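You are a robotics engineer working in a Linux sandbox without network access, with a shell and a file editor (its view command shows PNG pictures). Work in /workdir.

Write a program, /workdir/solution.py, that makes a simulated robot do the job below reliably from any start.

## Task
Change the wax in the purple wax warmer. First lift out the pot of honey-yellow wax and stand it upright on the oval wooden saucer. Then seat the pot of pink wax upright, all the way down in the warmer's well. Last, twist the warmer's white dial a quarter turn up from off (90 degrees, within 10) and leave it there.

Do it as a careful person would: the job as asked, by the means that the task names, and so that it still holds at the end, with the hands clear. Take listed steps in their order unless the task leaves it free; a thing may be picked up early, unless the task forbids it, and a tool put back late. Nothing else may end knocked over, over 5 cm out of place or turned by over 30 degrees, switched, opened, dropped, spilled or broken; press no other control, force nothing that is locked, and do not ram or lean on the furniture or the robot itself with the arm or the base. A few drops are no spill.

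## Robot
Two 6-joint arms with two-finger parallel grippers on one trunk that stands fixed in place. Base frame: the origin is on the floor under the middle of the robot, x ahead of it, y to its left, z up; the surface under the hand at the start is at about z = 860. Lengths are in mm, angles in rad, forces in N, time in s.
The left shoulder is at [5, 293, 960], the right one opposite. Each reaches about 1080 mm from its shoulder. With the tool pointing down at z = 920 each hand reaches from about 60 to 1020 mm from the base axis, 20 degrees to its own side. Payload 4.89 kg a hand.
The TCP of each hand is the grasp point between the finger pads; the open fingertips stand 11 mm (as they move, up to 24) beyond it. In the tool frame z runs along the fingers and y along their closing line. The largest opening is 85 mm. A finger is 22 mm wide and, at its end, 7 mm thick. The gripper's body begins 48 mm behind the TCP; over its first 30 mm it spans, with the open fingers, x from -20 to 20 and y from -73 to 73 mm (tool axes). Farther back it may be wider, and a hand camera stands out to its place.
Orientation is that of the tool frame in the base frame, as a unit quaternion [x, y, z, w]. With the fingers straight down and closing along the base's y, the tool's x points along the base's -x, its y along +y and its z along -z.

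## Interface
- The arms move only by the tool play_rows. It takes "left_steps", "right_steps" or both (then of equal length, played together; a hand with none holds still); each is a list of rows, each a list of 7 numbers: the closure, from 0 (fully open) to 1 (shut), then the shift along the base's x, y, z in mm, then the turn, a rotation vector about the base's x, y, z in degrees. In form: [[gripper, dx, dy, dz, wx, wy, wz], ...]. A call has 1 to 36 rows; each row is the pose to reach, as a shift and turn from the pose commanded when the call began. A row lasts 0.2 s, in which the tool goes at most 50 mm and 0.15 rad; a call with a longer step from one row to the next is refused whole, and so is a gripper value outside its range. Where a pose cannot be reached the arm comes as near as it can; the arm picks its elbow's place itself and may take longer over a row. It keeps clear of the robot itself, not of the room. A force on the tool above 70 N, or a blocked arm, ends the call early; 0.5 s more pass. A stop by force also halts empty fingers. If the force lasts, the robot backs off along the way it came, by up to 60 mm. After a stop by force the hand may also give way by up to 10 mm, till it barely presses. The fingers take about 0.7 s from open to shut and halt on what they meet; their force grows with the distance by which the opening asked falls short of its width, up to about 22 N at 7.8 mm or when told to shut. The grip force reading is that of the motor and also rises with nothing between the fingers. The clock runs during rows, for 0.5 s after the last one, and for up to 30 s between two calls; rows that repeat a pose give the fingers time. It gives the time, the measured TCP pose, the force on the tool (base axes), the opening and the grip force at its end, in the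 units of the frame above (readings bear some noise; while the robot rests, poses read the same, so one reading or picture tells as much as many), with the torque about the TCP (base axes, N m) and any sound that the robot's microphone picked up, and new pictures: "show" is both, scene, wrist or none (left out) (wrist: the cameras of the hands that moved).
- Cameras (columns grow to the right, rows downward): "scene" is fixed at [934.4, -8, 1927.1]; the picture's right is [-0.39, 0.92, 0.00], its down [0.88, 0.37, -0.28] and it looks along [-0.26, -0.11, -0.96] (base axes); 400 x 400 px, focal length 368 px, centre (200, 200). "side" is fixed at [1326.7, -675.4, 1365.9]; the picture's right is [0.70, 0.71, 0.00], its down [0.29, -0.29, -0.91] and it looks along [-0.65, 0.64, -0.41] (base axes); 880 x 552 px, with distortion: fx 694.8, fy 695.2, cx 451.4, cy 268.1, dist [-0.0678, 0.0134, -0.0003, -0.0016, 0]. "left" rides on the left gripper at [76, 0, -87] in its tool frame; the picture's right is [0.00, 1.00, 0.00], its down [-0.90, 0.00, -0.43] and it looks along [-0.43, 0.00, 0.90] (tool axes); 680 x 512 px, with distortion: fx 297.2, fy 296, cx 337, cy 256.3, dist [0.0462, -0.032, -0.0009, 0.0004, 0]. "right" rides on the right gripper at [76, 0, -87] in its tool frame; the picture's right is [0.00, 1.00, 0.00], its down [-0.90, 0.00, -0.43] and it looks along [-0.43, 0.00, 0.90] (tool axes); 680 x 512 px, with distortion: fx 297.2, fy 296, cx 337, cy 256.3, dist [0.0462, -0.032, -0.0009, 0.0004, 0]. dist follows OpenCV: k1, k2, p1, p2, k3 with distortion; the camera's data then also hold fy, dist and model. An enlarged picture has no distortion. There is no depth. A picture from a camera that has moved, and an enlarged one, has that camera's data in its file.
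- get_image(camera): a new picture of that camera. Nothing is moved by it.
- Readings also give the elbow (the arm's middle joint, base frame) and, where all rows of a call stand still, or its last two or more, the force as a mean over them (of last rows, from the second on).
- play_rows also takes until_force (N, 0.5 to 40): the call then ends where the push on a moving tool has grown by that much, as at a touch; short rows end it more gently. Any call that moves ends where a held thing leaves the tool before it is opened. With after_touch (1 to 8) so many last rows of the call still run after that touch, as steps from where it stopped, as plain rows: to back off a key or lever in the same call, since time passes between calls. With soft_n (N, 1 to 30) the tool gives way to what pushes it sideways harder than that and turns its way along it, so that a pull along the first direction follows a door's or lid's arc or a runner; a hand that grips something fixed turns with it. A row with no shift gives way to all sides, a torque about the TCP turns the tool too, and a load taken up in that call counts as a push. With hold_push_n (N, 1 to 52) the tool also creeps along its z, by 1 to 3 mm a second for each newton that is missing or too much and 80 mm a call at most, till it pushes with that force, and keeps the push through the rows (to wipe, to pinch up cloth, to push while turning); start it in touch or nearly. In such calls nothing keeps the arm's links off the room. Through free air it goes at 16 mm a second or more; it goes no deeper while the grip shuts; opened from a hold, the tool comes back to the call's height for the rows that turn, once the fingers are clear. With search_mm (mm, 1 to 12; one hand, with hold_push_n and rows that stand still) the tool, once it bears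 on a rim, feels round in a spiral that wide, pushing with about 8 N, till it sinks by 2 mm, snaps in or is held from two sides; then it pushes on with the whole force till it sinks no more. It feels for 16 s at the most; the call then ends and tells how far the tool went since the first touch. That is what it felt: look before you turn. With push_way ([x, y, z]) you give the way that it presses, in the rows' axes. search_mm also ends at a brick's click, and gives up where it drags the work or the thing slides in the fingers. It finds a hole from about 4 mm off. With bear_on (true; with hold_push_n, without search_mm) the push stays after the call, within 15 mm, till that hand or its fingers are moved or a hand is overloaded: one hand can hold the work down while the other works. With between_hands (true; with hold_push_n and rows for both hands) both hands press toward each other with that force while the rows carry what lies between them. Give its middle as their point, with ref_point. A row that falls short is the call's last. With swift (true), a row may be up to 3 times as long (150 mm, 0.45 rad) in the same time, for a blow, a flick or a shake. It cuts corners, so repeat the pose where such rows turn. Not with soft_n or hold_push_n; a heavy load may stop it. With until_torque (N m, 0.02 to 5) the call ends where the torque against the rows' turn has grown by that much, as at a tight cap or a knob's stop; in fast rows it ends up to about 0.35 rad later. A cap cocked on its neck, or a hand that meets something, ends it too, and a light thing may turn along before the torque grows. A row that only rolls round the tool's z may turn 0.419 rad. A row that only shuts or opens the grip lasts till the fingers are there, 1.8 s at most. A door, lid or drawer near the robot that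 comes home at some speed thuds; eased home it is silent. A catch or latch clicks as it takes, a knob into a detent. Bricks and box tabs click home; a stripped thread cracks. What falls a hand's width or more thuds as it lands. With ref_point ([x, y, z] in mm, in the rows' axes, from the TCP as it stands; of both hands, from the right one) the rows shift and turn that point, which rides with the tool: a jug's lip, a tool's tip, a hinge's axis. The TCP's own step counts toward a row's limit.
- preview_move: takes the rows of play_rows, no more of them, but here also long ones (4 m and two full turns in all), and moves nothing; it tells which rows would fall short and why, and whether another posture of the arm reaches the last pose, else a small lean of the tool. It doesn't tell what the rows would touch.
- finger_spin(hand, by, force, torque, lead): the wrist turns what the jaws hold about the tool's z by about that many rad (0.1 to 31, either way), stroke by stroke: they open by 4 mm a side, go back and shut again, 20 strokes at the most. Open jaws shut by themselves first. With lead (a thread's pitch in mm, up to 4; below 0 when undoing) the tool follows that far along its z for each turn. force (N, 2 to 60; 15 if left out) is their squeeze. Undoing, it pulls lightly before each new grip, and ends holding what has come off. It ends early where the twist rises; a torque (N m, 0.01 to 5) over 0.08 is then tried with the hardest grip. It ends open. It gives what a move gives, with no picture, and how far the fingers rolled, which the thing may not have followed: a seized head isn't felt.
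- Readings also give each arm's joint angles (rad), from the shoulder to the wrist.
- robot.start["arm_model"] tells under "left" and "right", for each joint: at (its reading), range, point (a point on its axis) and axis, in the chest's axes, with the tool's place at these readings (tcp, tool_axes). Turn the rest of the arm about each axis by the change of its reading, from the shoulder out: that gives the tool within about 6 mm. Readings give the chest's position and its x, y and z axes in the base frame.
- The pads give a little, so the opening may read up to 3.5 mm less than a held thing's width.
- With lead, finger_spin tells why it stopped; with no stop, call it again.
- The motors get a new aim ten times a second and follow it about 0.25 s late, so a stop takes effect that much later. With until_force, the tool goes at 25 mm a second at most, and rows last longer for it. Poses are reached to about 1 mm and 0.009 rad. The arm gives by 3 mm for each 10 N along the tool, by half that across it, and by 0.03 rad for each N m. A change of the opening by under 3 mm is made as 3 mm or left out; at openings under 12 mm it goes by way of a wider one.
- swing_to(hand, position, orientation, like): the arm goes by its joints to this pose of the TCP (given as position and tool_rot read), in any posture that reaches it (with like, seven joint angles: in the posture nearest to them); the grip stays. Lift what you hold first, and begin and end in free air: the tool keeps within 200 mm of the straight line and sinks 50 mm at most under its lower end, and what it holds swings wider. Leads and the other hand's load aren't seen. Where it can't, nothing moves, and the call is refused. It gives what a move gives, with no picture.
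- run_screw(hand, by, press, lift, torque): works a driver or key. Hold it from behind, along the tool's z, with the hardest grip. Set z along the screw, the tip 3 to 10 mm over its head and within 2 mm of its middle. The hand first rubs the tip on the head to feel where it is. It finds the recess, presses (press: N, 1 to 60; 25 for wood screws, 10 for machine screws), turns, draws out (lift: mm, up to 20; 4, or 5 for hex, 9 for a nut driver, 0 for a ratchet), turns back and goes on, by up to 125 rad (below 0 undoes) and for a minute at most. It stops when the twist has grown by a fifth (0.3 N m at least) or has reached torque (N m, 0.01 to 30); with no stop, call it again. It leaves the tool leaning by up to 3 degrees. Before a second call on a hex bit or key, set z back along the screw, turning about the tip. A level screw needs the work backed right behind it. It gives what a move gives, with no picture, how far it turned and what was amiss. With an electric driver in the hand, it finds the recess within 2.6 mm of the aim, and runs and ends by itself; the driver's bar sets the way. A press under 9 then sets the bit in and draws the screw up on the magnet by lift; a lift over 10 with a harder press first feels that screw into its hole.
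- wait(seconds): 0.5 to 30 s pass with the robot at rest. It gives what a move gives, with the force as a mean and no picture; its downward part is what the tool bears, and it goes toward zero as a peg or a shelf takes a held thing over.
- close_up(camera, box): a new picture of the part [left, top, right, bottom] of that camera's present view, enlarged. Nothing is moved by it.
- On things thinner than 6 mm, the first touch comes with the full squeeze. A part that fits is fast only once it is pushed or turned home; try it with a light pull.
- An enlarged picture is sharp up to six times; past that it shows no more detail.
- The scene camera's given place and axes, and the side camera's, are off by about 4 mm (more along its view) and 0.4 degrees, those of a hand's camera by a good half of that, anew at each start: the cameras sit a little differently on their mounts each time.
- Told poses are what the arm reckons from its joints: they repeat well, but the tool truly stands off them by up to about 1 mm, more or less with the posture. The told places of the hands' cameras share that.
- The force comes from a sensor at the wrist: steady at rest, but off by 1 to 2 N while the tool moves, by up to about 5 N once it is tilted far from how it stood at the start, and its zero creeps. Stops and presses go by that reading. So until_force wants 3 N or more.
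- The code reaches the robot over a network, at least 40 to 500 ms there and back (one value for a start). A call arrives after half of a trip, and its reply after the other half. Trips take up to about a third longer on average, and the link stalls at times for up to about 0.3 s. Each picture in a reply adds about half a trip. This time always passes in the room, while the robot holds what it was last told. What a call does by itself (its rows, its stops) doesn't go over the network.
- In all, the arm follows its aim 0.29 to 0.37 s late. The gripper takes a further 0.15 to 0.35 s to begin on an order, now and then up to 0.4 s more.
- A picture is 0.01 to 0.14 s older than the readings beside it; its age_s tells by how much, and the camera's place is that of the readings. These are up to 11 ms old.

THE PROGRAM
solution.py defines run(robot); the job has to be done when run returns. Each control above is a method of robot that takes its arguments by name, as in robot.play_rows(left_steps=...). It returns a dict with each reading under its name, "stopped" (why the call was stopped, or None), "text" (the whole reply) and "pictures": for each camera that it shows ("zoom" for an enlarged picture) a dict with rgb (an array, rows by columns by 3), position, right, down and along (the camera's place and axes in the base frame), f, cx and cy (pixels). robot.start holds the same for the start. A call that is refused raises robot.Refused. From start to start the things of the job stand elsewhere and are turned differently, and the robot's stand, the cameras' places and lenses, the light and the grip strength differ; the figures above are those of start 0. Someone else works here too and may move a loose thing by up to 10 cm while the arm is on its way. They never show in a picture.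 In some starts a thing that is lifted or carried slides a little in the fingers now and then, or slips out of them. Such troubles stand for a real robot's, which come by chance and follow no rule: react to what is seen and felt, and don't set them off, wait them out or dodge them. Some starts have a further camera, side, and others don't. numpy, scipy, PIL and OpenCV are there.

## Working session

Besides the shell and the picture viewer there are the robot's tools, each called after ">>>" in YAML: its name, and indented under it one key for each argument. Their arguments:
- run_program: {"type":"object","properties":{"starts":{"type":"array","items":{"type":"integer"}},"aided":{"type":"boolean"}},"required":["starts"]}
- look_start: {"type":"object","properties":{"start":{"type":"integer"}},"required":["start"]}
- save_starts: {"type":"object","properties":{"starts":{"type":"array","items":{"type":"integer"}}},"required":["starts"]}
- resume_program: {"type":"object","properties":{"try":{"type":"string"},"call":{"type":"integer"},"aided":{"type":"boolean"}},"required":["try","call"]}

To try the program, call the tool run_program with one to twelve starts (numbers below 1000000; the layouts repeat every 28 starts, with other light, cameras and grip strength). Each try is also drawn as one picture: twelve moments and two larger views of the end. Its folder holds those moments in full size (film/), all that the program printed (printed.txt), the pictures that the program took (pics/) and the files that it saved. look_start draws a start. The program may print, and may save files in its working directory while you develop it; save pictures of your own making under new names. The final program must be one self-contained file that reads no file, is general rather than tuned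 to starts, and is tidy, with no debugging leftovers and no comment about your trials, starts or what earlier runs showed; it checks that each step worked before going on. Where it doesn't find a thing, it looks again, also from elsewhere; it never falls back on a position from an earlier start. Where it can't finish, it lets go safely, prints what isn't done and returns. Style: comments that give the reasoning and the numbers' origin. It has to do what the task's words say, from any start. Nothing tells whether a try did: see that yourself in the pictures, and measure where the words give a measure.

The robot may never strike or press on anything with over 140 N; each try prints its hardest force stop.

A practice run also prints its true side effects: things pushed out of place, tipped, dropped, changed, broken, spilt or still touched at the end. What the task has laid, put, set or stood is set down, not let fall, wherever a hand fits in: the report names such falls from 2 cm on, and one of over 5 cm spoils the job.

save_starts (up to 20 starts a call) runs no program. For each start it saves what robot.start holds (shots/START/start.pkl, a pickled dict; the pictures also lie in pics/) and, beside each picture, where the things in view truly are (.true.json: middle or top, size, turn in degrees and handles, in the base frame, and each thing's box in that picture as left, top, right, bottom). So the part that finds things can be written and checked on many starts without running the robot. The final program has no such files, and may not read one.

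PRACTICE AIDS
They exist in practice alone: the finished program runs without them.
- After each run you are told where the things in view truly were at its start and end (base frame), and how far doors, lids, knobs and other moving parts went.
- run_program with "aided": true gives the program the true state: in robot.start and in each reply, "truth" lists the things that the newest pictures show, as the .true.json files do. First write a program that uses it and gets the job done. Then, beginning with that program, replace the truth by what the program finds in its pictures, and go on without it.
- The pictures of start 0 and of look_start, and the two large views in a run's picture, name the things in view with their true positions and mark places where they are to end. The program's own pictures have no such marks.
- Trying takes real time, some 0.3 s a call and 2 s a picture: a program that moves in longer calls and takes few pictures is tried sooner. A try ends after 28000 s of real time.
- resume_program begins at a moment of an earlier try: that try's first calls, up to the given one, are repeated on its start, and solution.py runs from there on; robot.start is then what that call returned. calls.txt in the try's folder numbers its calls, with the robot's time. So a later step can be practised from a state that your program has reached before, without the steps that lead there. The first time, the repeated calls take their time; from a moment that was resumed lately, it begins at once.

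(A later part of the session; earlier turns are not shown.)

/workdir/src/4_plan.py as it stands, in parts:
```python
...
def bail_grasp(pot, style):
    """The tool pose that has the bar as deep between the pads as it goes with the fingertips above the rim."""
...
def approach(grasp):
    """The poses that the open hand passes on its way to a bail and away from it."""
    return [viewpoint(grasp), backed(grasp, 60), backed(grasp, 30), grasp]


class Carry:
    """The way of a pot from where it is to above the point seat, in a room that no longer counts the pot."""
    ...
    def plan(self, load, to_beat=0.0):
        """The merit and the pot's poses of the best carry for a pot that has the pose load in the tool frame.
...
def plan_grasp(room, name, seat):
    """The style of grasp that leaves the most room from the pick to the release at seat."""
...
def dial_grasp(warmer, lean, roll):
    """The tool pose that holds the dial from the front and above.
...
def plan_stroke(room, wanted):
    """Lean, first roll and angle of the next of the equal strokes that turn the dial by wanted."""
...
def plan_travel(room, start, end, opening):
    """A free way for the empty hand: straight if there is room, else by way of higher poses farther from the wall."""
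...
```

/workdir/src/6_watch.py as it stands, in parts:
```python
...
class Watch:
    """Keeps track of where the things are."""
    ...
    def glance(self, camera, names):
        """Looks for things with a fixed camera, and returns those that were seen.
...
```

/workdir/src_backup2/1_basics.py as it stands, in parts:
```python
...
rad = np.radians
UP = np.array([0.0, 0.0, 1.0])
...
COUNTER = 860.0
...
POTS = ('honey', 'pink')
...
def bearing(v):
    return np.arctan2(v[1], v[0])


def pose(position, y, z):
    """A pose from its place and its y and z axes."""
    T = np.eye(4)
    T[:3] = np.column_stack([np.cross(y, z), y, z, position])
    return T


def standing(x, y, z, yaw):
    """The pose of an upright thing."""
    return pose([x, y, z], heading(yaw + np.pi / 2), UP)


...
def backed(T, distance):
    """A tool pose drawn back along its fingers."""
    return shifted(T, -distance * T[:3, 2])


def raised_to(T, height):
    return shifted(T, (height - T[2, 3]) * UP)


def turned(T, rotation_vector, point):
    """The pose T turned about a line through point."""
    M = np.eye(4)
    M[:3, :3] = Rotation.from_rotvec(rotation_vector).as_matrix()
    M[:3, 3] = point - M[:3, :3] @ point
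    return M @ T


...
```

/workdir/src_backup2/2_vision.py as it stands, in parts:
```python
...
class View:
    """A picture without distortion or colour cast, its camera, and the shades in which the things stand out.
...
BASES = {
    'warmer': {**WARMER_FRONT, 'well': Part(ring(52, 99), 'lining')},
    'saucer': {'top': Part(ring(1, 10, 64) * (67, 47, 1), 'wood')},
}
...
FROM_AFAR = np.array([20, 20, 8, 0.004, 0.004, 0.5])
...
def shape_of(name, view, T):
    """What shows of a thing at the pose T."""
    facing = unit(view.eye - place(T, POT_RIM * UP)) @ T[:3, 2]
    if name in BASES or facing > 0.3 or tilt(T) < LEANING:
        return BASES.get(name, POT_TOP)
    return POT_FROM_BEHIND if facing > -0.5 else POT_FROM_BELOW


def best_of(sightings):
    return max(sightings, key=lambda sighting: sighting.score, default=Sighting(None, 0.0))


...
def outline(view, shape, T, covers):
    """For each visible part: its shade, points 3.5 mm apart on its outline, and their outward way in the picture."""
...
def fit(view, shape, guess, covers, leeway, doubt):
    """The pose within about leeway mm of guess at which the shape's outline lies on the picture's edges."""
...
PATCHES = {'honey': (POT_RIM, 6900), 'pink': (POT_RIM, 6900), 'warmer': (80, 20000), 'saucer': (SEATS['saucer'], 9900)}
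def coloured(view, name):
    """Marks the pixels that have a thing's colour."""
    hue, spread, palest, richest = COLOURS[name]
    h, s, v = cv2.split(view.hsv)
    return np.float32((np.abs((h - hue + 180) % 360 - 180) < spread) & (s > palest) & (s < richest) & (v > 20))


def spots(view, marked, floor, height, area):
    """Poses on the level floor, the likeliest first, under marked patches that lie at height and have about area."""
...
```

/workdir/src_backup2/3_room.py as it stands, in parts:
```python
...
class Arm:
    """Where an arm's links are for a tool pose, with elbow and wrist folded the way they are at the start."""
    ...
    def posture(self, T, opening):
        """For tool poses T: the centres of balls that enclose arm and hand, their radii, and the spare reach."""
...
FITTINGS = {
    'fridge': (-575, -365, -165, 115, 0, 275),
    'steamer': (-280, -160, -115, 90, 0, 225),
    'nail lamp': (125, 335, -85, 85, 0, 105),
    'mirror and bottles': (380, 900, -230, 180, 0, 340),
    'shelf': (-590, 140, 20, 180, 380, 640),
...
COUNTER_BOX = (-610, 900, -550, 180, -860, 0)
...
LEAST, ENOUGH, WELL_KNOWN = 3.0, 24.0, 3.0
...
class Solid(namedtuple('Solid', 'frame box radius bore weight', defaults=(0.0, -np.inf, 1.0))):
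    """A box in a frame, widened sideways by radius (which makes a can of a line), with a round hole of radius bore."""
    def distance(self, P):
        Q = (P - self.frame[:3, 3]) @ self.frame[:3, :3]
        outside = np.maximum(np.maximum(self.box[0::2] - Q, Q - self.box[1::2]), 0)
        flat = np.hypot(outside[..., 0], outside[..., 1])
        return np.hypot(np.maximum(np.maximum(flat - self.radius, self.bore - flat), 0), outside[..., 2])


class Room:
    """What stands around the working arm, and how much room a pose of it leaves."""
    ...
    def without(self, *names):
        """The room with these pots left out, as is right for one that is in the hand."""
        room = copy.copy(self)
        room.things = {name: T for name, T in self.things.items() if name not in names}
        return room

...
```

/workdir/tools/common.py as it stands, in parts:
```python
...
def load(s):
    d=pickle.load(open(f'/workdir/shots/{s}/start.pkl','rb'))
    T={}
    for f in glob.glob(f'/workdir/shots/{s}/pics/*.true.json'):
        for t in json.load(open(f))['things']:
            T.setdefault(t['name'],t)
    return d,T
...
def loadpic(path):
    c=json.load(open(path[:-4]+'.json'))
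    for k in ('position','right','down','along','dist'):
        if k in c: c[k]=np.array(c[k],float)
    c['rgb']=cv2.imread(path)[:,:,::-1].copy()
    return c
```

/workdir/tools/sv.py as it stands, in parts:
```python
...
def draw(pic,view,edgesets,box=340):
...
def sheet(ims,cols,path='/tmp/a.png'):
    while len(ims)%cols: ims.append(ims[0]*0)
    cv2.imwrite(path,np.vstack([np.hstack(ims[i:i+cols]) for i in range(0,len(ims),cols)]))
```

View /workdir/runs/019_start94/film.png

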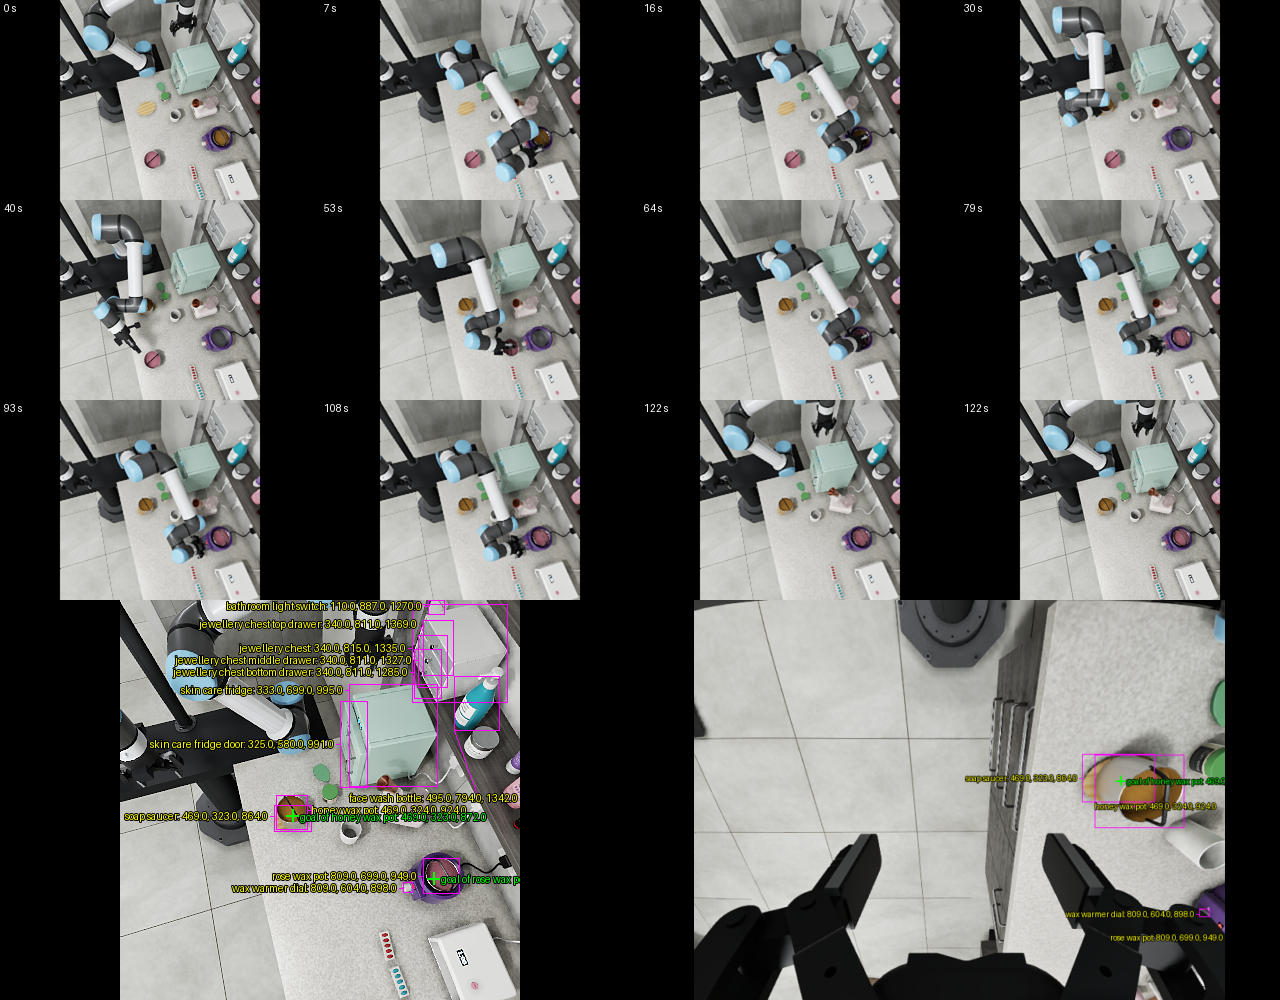

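```bash
cd /workdir; cat tools/data.py tools/common.py tools/tab.py tools/tp.py; cat runs/019_start94/calls.txt | tr '\n' ';'; ls runs/019_start94/film runs/019_start94/pics | grep -v json | tr '\n' ' '
```

```text
import json,glob,os,numpy as np
from common import loadpic
NAMES={'honey wax pot':'honey','rose wax pot':'pink','soap saucer':'saucer','wax warmer':'warmer'}
def frames(d):
    """(tag, picture path, tool pose, width, truth poses) for a logged run"""
    log=json.load(open(d+'/log.json'))
    pics=[p for p in sorted(glob.glob(d+'/pics/*.png')) if not os.path.basename(p).startswith('000')]
    known={}; out=[]
    for e in log[::-1]:
        for t in e['truth']: known[t['name']]=t
    for e,p in zip(log,pics):
        for t in e['truth']:
            known[t['name']]=t
        out.append(dict(tag=e['tag'],path=p,T=np.array(e['T']),w=e['w'],truth=dict(known),seen={t['name'] for t in e['truth']}))
    return out
import pickle, json, glob, numpy as np
def load(s):
    d=pickle.load(open(f'/workdir/shots/{s}/start.pkl','rb'))
    T={}
    for f in glob.glob(f'/workdir/shots/{s}/pics/*.true.json'):
        for t in json.load(open(f))['things']:
            T.setdefault(t['name'],t)
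    return d,T
import cv2
def proj(c,P):
    P=np.asarray(P,float); d=P-np.asarray(c['position'])
    z=d@np.asarray(c['along']); x=d@np.asarray(c['right'])/z; y=d@np.asarray(c['down'])/z
    if 'dist' in c:
        k1,k2,p1,p2,k3=c['dist']; r=x*x+y*y; g=1+k1*r+k2*r*r+k3*r**3
        x,y=x*g+2*p1*x*y+p2*(r+2*x*x), y*g+p1*(r+2*y*y)+2*p2*x*y
    return np.stack([c['cx']+c['f']*x,c['cy']+c.get('fy',c['f'])*y],-1)
def room(T):
    o=np.array(T['honey wax pot']['centre']); o[2]=0
    a=np.radians(T['honey wax pot']['yaw'])
    R=np.array([[np.cos(a),-np.sin(a),0],[np.sin(a),np.cos(a),0],[0,0,1]])
    return o,R
def loadpic(path):
    c=json.load(open(path[:-4]+'.json'))
    for k in ('position','right','down','along','dist'):
        if k in c: c[k]=np.array(c[k],float)
    c['rgb']=cv2.imread(path)[:,:,::-1].copy()
    return c
from common import *
import collections
names=collections.Counter()
for s in range(40):
    d,T=load(s)
    names.update(T.keys())
    g=lambda n:T.get(n,{})
    h,r,sa,di=g('honey wax pot'),g('rose wax pot'),g('soap saucer'),g('wax warmer dial')
    f=lambda t:(' '.join('%5.0f'%v for v in t['centre'])+' y%4.0f'%t.get('yaw',0)) if t else 'none'
    ax=di.get('axis',[0,0,0])
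    print('%2d'%s,'H',f(h),'| R',f(r),'| S',f(sa),'| D',f(di)[:17],'ax%4.0f'%np.degrees(np.arctan2(ax[1],ax[0])),ax[2],di.get('now'),list(d['pictures'])[3:], h.get('size'),r.get('size'),sa.get('size'))
print(names)
for s in range(40):
    d,T=load(s)
    print(s,d['left_position'],d['left_tool_rot'],d['right_position'],d['right_tool_rot'],d['chest position'],d['pictures']['scene']['position'],d['pictures']['scene']['rgb'].shape,d['pictures']['scene']['f'],d['pictures']['left']['f'])
import sys,time; sys.path.insert(0,'/workdir/tools')
from common import load
for p in ('1_basics','3_room','4_plan'): exec(compile(open(f'/workdir/src/{p}.py').read(),p,'exec'))
def tool_pose(reply, side):
    T = np.eye(4); T[:3, :3] = Rotation.from_quat(reply[side + '_tool_rot']).as_matrix(); T[:3, 3] = reply[side + '_position']; return T
def truth_things(T):
    f=lambda n,z:standing(*T[n]['centre'][:2],z,rad(T[n]['yaw']))
    return dict(warmer=f('honey wax pot',860),honey=f('honey wax pot',894),pink=f('rose wax pot',860),saucer=f('soap saucer',860))
def make_room(s):
    d,T=load(s); th=truth_things(T); side,other=('left','right') if s%28==10 else ('right','left')
    return Room(th,Arm(d,side),Arm(d,other),tool_pose(d,other)),tool_pose(d,side)
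if __name__=='__main__':
  tiles=[]
  for s in range(28):
    room,cur=make_room(s); th=room.things; t0=time.time(); out='%2d'%s
    im=np.full((300,400,3),255,np.uint8); inv=np.linalg.inv(room.frame); px=lambda P:np.round((place(inv,P)[...,:2]*[1,-1]+[560,140])*0.42).astype(np.int32)
    for k,b in FITTINGS.items():
        if k not in('wall','shelf'): cv2.polylines(im,[px(place(room.frame,block(*b)[[0,2,6,4]]))],True,(120,120,120))
    cv2.line(im,(0,int(690*.42)),(400,int(690*.42)),(0,0,0)); cv2.putText(im,str(s),(5,280),0,.7,(0,0,0))
    for n,r,c in(('warmer',73,(160,0,120)),('pink',49,(150,100,255)),('saucer',55,(60,170,220))): cv2.polylines(im,[px(place(th[n],ring(r,0)))],True,c,2)
    for name,base in (('honey','saucer'),('pink','warmer')):
        seat=th[base][:3,3]+SEATS[base]*UP
        st,way=plan_transfer(room,name,seat); G=bail_grasp(th[name],st); L=np.linalg.inv(G)@th[name]
        m=min(room.margin(approach(G),17,name).min(),room.without(name).margin(np.array(way)@np.linalg.inv(L),0).min())
        op=85 if name=='honey' else 17; r=plan_travel(room,cur,viewpoint(G),op); rm=room.margin(r,op).min()
        D=raised_to(way[-1],seat[2]); m=min(m,room.without(name).margin(approach(D@np.linalg.inv(L)),17).min())
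        spin=np.degrees(gap(way[0],way[-1])[1]); dep=place(L,BAR)[2]
        out+=' | m%3.0f p%2.0f xz%5.2f bar%4.1f spin%4.0f rt%3.0f/%2d'%(m,np.degrees(st.pitch),G[2,0],dep,spin,rm,len(r))
        for T in way: cv2.circle(im,px(T[:3,3]).tolist(),2,(0,160,0) if T[2,3]<900 else (255,0,0) if T[2,3]<940 else (0,0,255),-1)
        cur=viewpoint(D@np.linalg.inv(L)); th[name]=D
    lean,roll,a=plan_stroke(room,rad(90)); G=dial_grasp(th['warmer'],lean,roll)
    m=room.margin([dial_grasp(th['warmer'],lean,roll+k*a) for k in(0,.25,.5,.75,1)],46,'dial').min()
    r=plan_travel(room,cur,backed(G,60),46)
    print(out,'| m%3.0f lean%3.0f roll%4.0f a%3.0f rt%3.0f/%d %.1fs'%(m,*np.degrees([lean,roll,a]),room.margin(r,46).min(),len(r),time.time()-t0)); tiles.append(im)
  tiles+=[tiles[0]*0]*2
  cv2.imwrite('/tmp/a.png',np.vstack([np.hstack(tiles[i:i+5]) for i in range(0,30,5)]))
1 0.5 s get_image;2 0.8 s close_up;3 1.3 s close_up;4 1.6 s close_up;5 2.1 s close_up;6 7.5 s play_rows;7 7.6 s get_image;8 7.9 s get_image;9 10.0 s play_rows;10 10.2 s get_image;11 11.8 s play_rows;12 15.5 s play_rows;13 17.1 s play_rows;14 23.8 s play_rows;15 23.9 s get_image;16 25.9 s play_rows;17 28.3 s play_rows;18 29.9 s play_rows;19 33.1 s play_rows;20 33.3 s get_image;21 39.2 s play_rows;22 39.4 s get_image;23 39.6 s get_image;24 41.8 s play_rows;25 42.0 s get_image;26 43.9 s play_rows;27 47.5 s play_rows;28 49.4 s play_rows;29 52.6 s play_rows;30 52.8 s get_image;31 56.1 s play_rows;32 56.3 s get_image;33 57.9 s play_rows;34 63.8 s play_rows;35 65.4 s play_rows;36 68.6 s play_rows;37 68.8 s get_image;38 73.1 s play_rows;39 73.3 s get_image;40 77.1 s play_rows;41 78.7 s play_rows;42 82.3 s play_rows;43 84.6 s play_rows;44 86.6 s play_rows;45 86.7 s get_image;46 89.4 s play_rows;47 89.5 s get_image;48 93.3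 s play_rows;49 95.1 s play_rows;50 97.6 s play_rows;51 99.4 s play_rows;52 101.4 s play_rows;53 101.5 s get_image;54 104.2 s play_rows;55 104.4 s get_image;56 108.2 s play_rows;57 110.0 s play_rows;58 112.4 s play_rows;59 114.2 s play_rows;60 116.2 s play_rows;61 116.4 s get_image;62 121.6 s play_rows;63 121.8 s get_image;runs/019_start94/film: 00_0s.png 01_7s.png 02_16s.png 03_30s.png 04_40s.png 05_53s.png 06_64s.png 07_79s.png 08_93s.png 09_108s.png 10_122s.png 11_122s.png  runs/019_start94/pics: 000_left.png 000_right.png 000_scene.png 000_side.png 001_scene.png 002_zoom.png 003_zoom.png 004_zoom.png 005_zoom.png 008_left.png 009_scene.png 011_left.png 018_left.png 024_left.png 027_left.png 028_scene.png 030_left.png 037_left.png 039_left.png 046_left.png 049_left.png 057_left.png 059_left.png 067_left.png 069_left.png 077_left.png 080_scene.png 
```

```bash
cd /workdir; python - <<'E'
import cv2,numpy as np
d='runs/019_start94/'
ims=[cv2.resize(cv2.imread(d+p),(500,500),interpolation=cv2.INTER_CUBIC) for p in ('pics/000_scene.png','film/09_108s.png','pics/080_scene.png')]
s=cv2.imread(d+'pics/000_side.png'); l=cv2.imread(d+'pics/000_left.png')
s=cv2.resize(s,(836,524)); l=cv2.resize(l,(664,524))
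cv2.imwrite('/tmp/a.png',np.vstack([np.hstack(ims),np.hstack([s,l])]))
E
tail -25 runs/008_start66/log.txt | cut -c1-150; cat runs/019_start94/pics/077_left.json | head -c 900
```

```text
   t91.2 n1 [813.2 553.2 928.3] err 0.1 0.002 w46.1 F[0.4, 0.7, 0.3] 
  view #11
  read_dial 44.7 [810.4 700.3 859.5] y0 t0.0 (0.2s)
   t95.3 n14 [810.8 587.6 898.8] err 0.3 0.006 w46.1 F[0.0, 0.1, 0.7] 
   t97.1 n2 [810.9 587.6 898.8] err 0.1 0.006 w24.4 F[0.0, 0.9, 0.3] 
   t99.5 n8 [811.3 587.2 898.8] err 0.4 0.012 w24.4 F[-0.2, 0.0, 0.6] 
   t101.3 n2 [811.9 587.9 899.1] err 1.0 0.008 w46.4 F[0.0, 0.1, 0.3] 
   t103.3 n6 [824.2 553.4 924.3] err 1.1 0.000 w46.4 F[-0.1, 0.9, 0.0] 
  view #12
  read_dial 66.9 [810.8 700.1 859.3] y0 t0.0 (0.2s)
  plan_stroke [40. -2. 23.] (0.3s)
  plan_travel n9 m34 (0.0s)
   t106.3 n7 [810.6 552.7 927.7] err 0.3 0.027 w46.4 F[0.4, 0.5, 0.8] 
   t107.3 n1 [810.7 552.6 927.7] err 0.1 0.002 w46.4 F[0.1, 0.7, 0.8] 
  view #13
  read_dial 67.2 [810.5 699.8 859.5] y0 t0.0 (0.2s)
   t111.3 n14 [811.3 587.2 898.2] err 0.6 0.003 w46.4 F[0.0, 0.3, 0.3] 
   t113.1 n2 [811.3 587.1 898.3] err 0.1 0.000 w24.1 F[-0.4, 0.6, 0.5] 
   t115.7 n9 [811.7 586.7 898.4] err 0.4 0.008 w24.1 F[-2.2, -1.7, 0.3] 
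   t117.3 n2 [811.7 586.8 898.4] err 0.1 0.002 w46.1 F[0.3, 0.4, -0.1] 
   t119.5 n6 [823.1 552.9 925.4] err 0.5 0.002 w46.1 F[0.0, 0.8, -0.1] 
  view #14
  read_dial 90.6 [810.5 698.9 859.4] y1 t0.0 (0.2s)
  plan_travel n25 m-10 (0.0s)
   t124.3 n18 [ 333.7  450.2 1210.3] err 0.8 0.013 w46.1 F[0.0, 0.5, -0.4] 
{"position": [821.5, 437.1, 922.8], "right": [-0.8963, 0.0043, 0.4434], "down": [0.4303, 0.2499, 0.8674], "along": [-0.1072, 0.9683, -0.2259], "f": 297.2, "cx": 337.0, "cy": 256.3, "fy": 296.0, "dist": [0.0462, -0.032, -0.0009, 0.0004, 0], "model": "radial", "age_s": 0.039}
```

View /tmp/a.png

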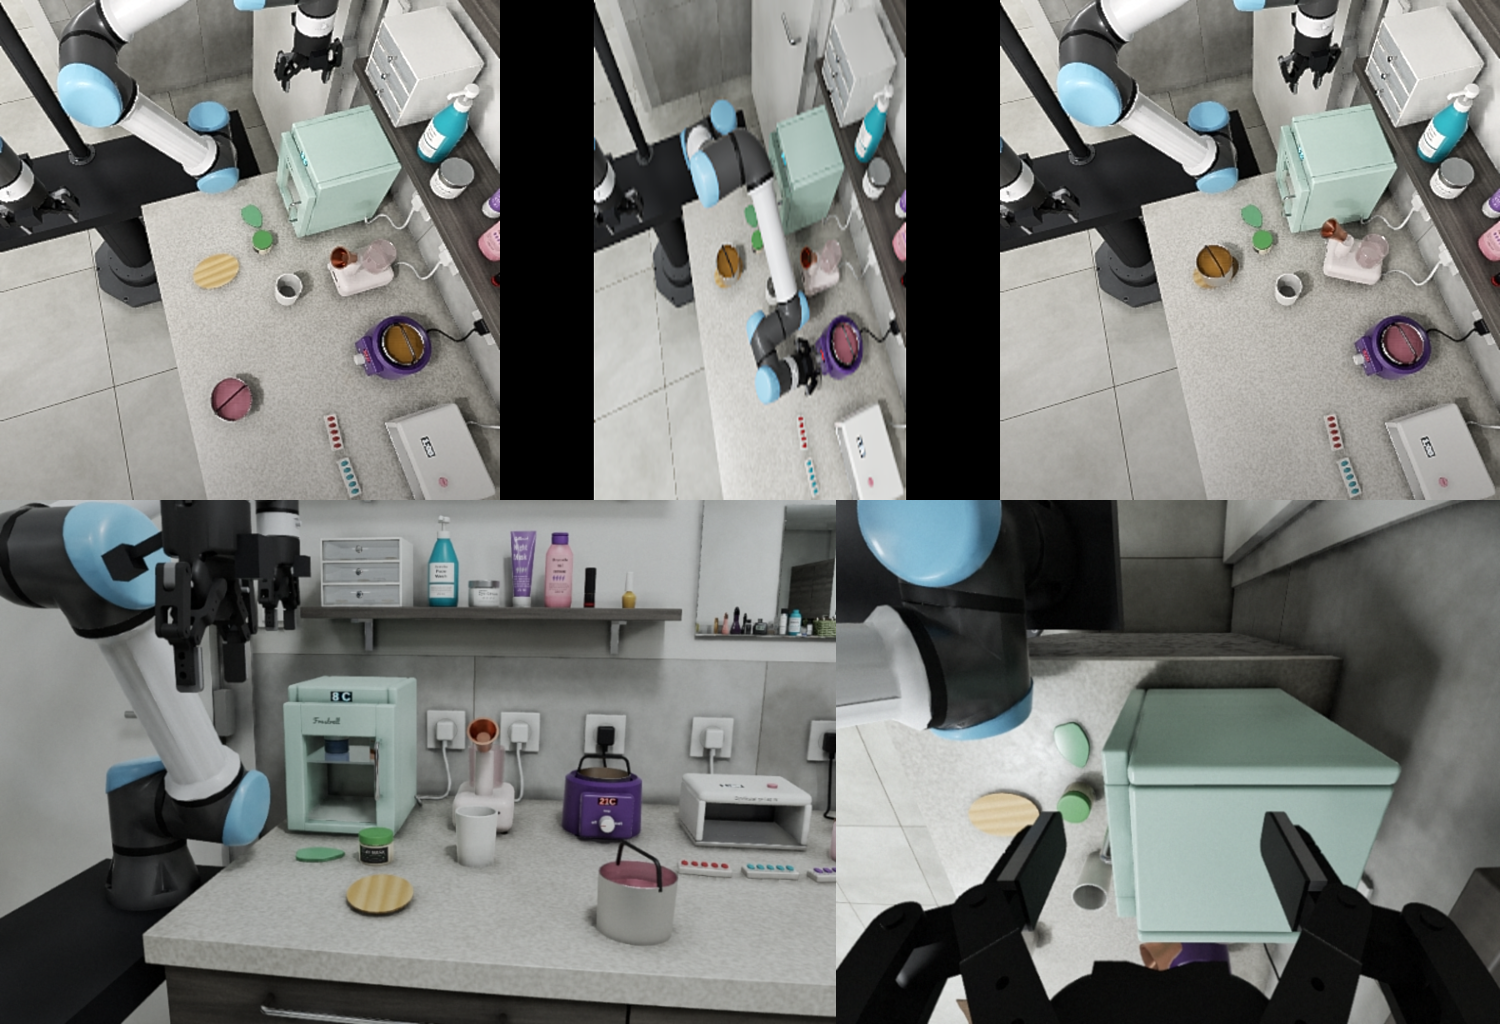

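>>> save_starts:
  starts: [94,87,66]

```text
shots/94: start.pkl, pics/000_scene.true.json, pics/000_right.true.json, pics/000_left.true.json, pics/000_side.true.json
shots/87: start.pkl, pics/000_scene.true.json, pics/000_right.true.json, pics/000_left.true.json, pics/000_side.true.json
shots/66: start.pkl, pics/000_scene.true.json, pics/000_right.true.json, pics/000_left.true.json, pics/000_side.true.json
```

```bash
cd /workdir; cat > tools/pl.py <<'E'
import sys,time,os; sys.path.insert(0,'/workdir/tools')
from common import load, loadpic
for p in ('1_basics','2_vision','3_room','4_plan'): exec(compile(open(f'/workdir/src/{p}.py').read(),p,'exec'))
def tool_pose(reply, side):
    T = np.eye(4); T[:3, :3] = Rotation.from_quat(reply[side + '_tool_rot']).as_matrix(); T[:3, 3] = reply[side + '_position']; return T
def truth_things(T):
    f=lambda n,z:standing(*T[n]['centre'][:2],z,rad(T[n]['yaw']))
    return dict(warmer=f('honey wax pot',860),honey=f('honey wax pot',894),pink=f('rose wax pot',860),saucer=f('soap saucer',860))
def make_room(s):
    d,T=load(s); th=truth_things(T); side,other=('left','right') if s%28==10 else ('right','left')
    return Room(th,Arm(d,side),Arm(d,other),tool_pose(d,other)),tool_pose(d,side)
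def parts(room,poses,opening,taking=None):
    balls,radii,spare=room.arm.posture(np.asarray(poses),opening)
    solids=room.solids(taking)+[Solid(room.frame,COUNTER_BOX,weight=WELL_KNOWN)]
    names=list(FITTINGS)+['s%d'%k for k in range(len(solids)-len(FITTINGS)-1)]+['counter']
    out={n:s.weight*(s.distance(balls)-radii).min(1) for n,s in zip(names,solids)}
    large=radii>=30
    out['idle']=(np.linalg.norm(balls[:,large,None]-room.idle_balls,axis=-1)-radii[large,None]-room.idle_radii).min((1,2))-15
    out['spare']=spare+5
    return out
def worst(room,poses,opening,taking=None,k=3):
    o=parts(room,poses,opening,taking); return ', '.join('%s %.0f@%d'%(n,v.min(),v.argmin()) for n,v in sorted(o.items(),key=lambda x:x[1].min())[:k])
E
cat > /tmp/t12.py <<'E'
exec(open('/workdir/tools/pl.py').read())
for s in (10,38,66,94):
    room,home=make_room(s); print(s,'home',home[:3,3],worst(room,[home],46))
    lean,roll,a=plan_stroke(room,rad(22)); G=backed(dial_grasp(room.things['warmer'],lean,roll+a),45)
    w=plan_travel(room,G,home,46); print('   back',len(w),worst(room,w,46,k=4))
for s in range(40):
    room,home=make_room(s); print(s,worst(room,[home],85,k=1),end=' | ')
print()
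for s in (3,31,87):
    room,home=make_room(s); seat=room.things['saucer'][:3,3]+9*UP
    try:
        st=plan_grasp(room,'honey',seat); G=bail_grasp(room.things['honey'],st); L=np.linalg.inv(G)@room.things['honey']
        m,way=Carry(room.without('honey'),room.things['honey'],seat).plan(L)
        print(s,np.degrees(st[:2]).round(),st[2:],m,'| pick',worst(room,approach(G),17,'honey'),'| way',worst(room.without('honey'),way@np.linalg.inv(L),0),'| put',worst(room.without('honey'),approach(raised_to(way[-1],869)@np.linalg.inv(L)),17))
    except Trouble as e: print(s,e)
E
python /tmp/t12.py
```

```text
10 home [ 491.   505.8 1185.6] fridge 45@0, spare 79@0, shelf 91@0
   back 21 steamer 17@10, fridge 28@2, spare 38@0, nail strips 41@0
38 home [ 331.6  452.  1223.4] spare -11@0, fridge 84@0, counter 168@0
   back 25 spare -11@22, fridge 22@17, steamer 27@8, nail strips 41@0
66 home [ 333.5  450.7 1209.7] spare -10@0, fridge 75@0, counter 169@0
   back 25 spare -10@22, fridge 24@17, steamer 28@8, nail strips 41@0
94 home [ 222.3  628.9 1237.1] spare -16@0, shelf 21@0, fridge 78@0
   back 29 spare -16@27, steamer -10@9, fridge -5@17, shelf 21@27
0 spare 81@0 | 1 spare 98@0 | 2 spare 90@0 | 3 spare 93@0 | 4 spare 50@0 | 5 spare 71@0 | 6 spare 95@0 | 7 spare 62@0 | 8 spare 86@0 | 9 spare 72@0 | 10 fridge 45@0 | 11 spare 54@0 | 12 spare 69@0 | 13 spare 90@0 | 14 spare 72@0 | 15 spare 52@0 | 16 spare 109@0 | 17 spare 47@0 | 18 spare 41@0 | 19 spare 95@0 | 20 spare 63@0 | 21 spare 69@0 | 22 spare 64@0 | 23 spare 43@0 | 24 spare 105@0 | 25 spare 58@0 | 26 spare 102@0 | 27 spare 74@0 | 28 spare 72@0 | 29 spare 78@0 | 30 spare 69@0 | 31 spare 58@0 | 32 spare 107@0 | 33 spare 75@0 | 34 spare 63@0 | 35 spare 57@0 | 36 spare 106@0 | 37 spare 53@0 | 38 spare -11@0 | 39 spare 69@0 | 
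3 [35. 44.] (1, 27) 24.0 | pick s3 31@3, s0 39@3, s6 45@3 | way spare 41@0, s3 56@18, shelf 61@0 | put spare 34@0, s3 63@3, cup 149@3
31 [35. 44.] (1, 27) 24.0 | pick s3 31@3, s0 39@3, s6 45@3 | way spare 41@0, s3 56@18, shelf 61@0 | put spare 34@0, s3 63@3, cup 149@3
87 [35. 44.] (1, 27) 24.0 | pick s3 31@3, s0 39@3, s6 45@3 | way spare 41@0, s3 56@18, shelf 61@0 | put spare 34@0, s3 63@3, cup 149@3
```

```bash
cd /workdir; cat > /tmp/t13.py <<'E'
os_=__import__('os'); os_.environ['PARTS']='1_basics 2_vision 3_room 4_plan 6_watch'
exec(open('/workdir/tools/sv.py').read())
d=sys.argv[1]
class R:
    start={'pictures':{k:loadpic(d+'/pics/000_%s.png'%k) for k in ('scene','side') if os.path.exists(d+'/pics/000_%s.png'%k)}}
    zs=sorted(glob.glob(d+'/pics/*_zoom.png'))
    def get_image(s,camera): return {'pictures':{'scene':loadpic(d+'/pics/001_scene.png')}}
    def close_up(s,camera,box): s.last=loadpic(s.zs.pop(0)); return {'pictures':{'zoom':s.last}}
r=R(); W=Watch(r); ims=[]
_s=search
def search(view,name,*a):
    x=_s(view,name,*a); print(name,round(x.score,2),x.pose[:3,3].round(1),np.degrees(bearing(x.pose[:3,0])).round()); ims.append(draw(None,view,[outline(view,shape_of(name,view,x.pose),x.pose,a[1])],300)); return x
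print(W.glance('scene',['warmer','saucer',*POTS])); sheet(ims,4)
E
python /tmp/t13.py runs/019_start87; cat runs/019_start87/calls.txt
```

```text
warmer 0.71 [1038.3 -189.7  860. ] -39.0
warmer 0.65 [1037.7 -188.2  864.3] 135.0
saucer 0.84 [ 766.3 -398.9  860. ] -27.0
saucer 1.0 [ 766.2 -397.4  866. ] -29.0
honey 0.69 [1037.1 -187.1  894. ] 135.0
honey 0.97 [1038.2 -188.8  893.8] -45.0
pink 0.76 [ 837.3 -272.7  860. ] 39.0
pink 0.91 [ 836.8 -272.9  862.8] 39.0
['warmer', 'saucer', 'honey', 'pink']
1 0.5 s get_image
2 0.9 s close_up
3 1.4 s close_up
4 1.7 s close_up
5 2.1 s close_up
6 5.8 s play_rows
```

View /tmp/a.png

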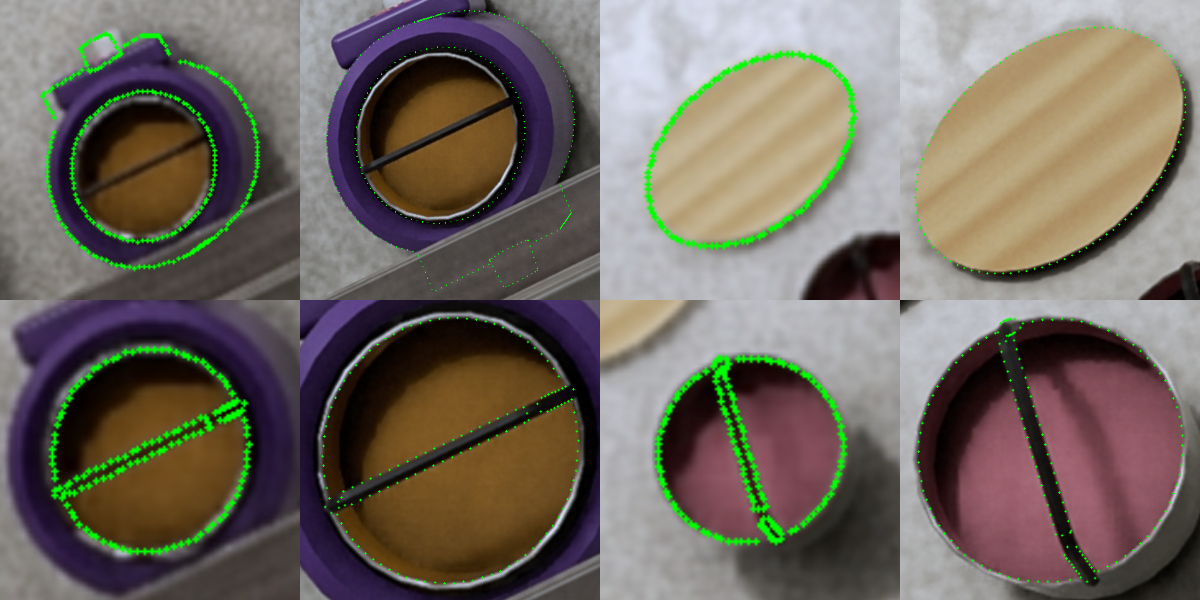

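```bash
cd /workdir; cat > /tmp/t14.py <<'E'
os_=__import__('os'); os_.environ['PARTS']='1_basics 2_vision 3_room 4_plan 6_watch'
exec(open('/workdir/tools/sv.py').read())
seen=set(); ims=[]
for d in sorted(glob.glob('/workdir/runs/0*_start*')):
    s=int(d.split('start')[1])
    if s in seen or not os.path.exists(d+'/pics/002_zoom.png') or not os.path.exists(d+'/pics/001_scene.png'): continue
    seen.add(s); true=0 if s%28==10 else -45
    v=View(loadpic(d+'/pics/001_scene.png')); z=View(loadpic(d+'/pics/002_zoom.png'))
    g=search(v,'warmer',spots(v,coloured(v,'warmer'),COUNTER,*PATCHES['warmer']),[])
    out='%3d wide %.2f %4.0f |'%(s,g.score,np.degrees(bearing(g.pose[:3,0])))
    fs=[fit(z,BASES['warmer'],turned(g.pose,rad(a)*UP,g.pose[:3,3]),[],16,FROM_AFAR) for a in range(0,360,20)]
    e=lambda f:abs((np.degrees(bearing(f.pose[:3,0]))-true+180)%360-180)
    good=best_of(f for f in fs if e(f)<8); bad=best_of(f for f in fs if e(f)>=8)
    out+=' zoom good %.2f (e%.1f z%.0f) bad %.2f (e%.0f)'%(good.score,e(good) if good.pose is not None else -1,good.pose[2,3]-860 if good.pose is not None else -1,bad.score,e(bad))
    print(out,flush=True)
    if s==87: ims=[draw(None,z,[outline(z,BASES['warmer'],f.pose,[])],500) for f in fs[:1]+[good]]
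sheet(ims,2)
E
python /tmp/t14.py
```

```text
 40 wide 0.95  -45 | zoom good 0.94 (e0.0 z4) bad 0.78 (e54)
 41 wide 0.95  -45 | zoom good 0.97 (e0.0 z4) bad 0.76 (e177)
 42 wide 0.86  -44 | zoom good 0.96 (e0.4 z-1) bad 0.77 (e10)
 43 wide 0.74  -47 | zoom good 0.78 (e0.2 z14) bad 0.62 (e179)
 44 wide 0.92  -45 | zoom good 0.95 (e0.4 z11) bad 0.83 (e10)
 45 wide 0.73  -46 | zoom good 0.75 (e0.1 z3) bad 0.60 (e171)
 46 wide 0.93  -45 | zoom good 0.91 (e0.1 z-4) bad 0.75 (e18)
 47 wide 0.95  -45 | zoom good 0.93 (e0.7 z4) bad 0.75 (e53)
 48 wide 0.94  -45 | zoom good 0.88 (e0.9 z1) bad 0.78 (e9)
 49 wide 0.93  -45 | zoom good 0.94 (e0.4 z3) bad 0.74 (e15)
 50 wide 0.88  -45 | zoom good 0.96 (e0.2 z9) bad 0.77 (e10)
 51 wide 0.72  -47 | zoom good 0.79 (e0.0 z2) bad 0.63 (e180)
 52 wide 0.86  -45 | zoom good 0.93 (e0.4 z3) bad 0.73 (e53)
 66 wide 0.95   -0 | zoom good 0.93 (e0.4 z-2) bad 0.75 (e166)
 71 wide 0.87  -44 | zoom good 0.96 (e0.9 z3) bad 0.78 (e11)
 72 wide 0.93  -45 | zoom good 0.93 (e0.1 z7) bad 0.73 (e15)
 73 wide 0.87  -46 | zoom good 0.94 (e0.0 z-2) bad 0.75 (e19)
 74 wide 0.89  -45 | zoom good 0.96 (e0.2 z4) bad 0.77 (e55)
 75 wide 0.90  -46 | zoom good 0.91 (e0.0 z4) bad 0.75 (e13)
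 76 wide 0.89  -46 | zoom good 0.93 (e0.1 z9) bad 0.79 (e52)
 77 wide 0.89  -45 | zoom good 0.96 (e0.4 z-2) bad 0.75 (e164)
 78 wide 0.93  -45 | zoom good 0.96 (e0.0 z4) bad 0.77 (e12)
 81 wide 0.89  -43 | zoom good 0.97 (e0.3 z-4) bad 0.79 (e48)
 82 wide 0.88  -45 | zoom good 0.93 (e0.3 z-8) bad 0.77 (e11)
 83 wide 0.89  -45 | zoom good 0.97 (e0.1 z3) bad 0.78 (e52)
 84 wide 0.90  -45 | zoom good 0.96 (e0.2 z0) bad 0.79 (e49)
 85 wide 0.83  -44 | zoom good 0.95 (e0.5 z1) bad 0.75 (e55)
 86 wide 0.91  -46 | zoom good 0.96 (e0.2 z3) bad 0.75 (e16)
 87 wide 0.71  -39 | zoom good 0.54 (e0.5 z-7) bad 0.65 (e180)
 88 wide 0.93  -45 | zoom good 0.96 (e0.4 z5) bad 0.78 (e53)
 89 wide 0.87  -45 | zoom good 0.97 (e0.4 z9) bad 0.75 (e169)
 90 wide 0.84  -45 | zoom good 0.97 (e0.3 z-4) bad 0.77 (e57)
 91 wide 0.88  -45 | zoom good 0.96 (e0.4 z11) bad 0.80 (e9)
 92 wide 0.88  -46 | zoom good 0.95 (e0.1 z5) bad 0.75 (e52)
 93 wide 0.90  -46 | zoom good 0.89 (e1.4 z-3) bad 0.77 (e10)
 94 wide 0.90   -0 | zoom good 0.95 (e0.1 z5) bad 0.71 (e164)
 95 wide 0.89  -45 | zoom good 0.95 (e0.3 z7) bad 0.76 (e54)
```

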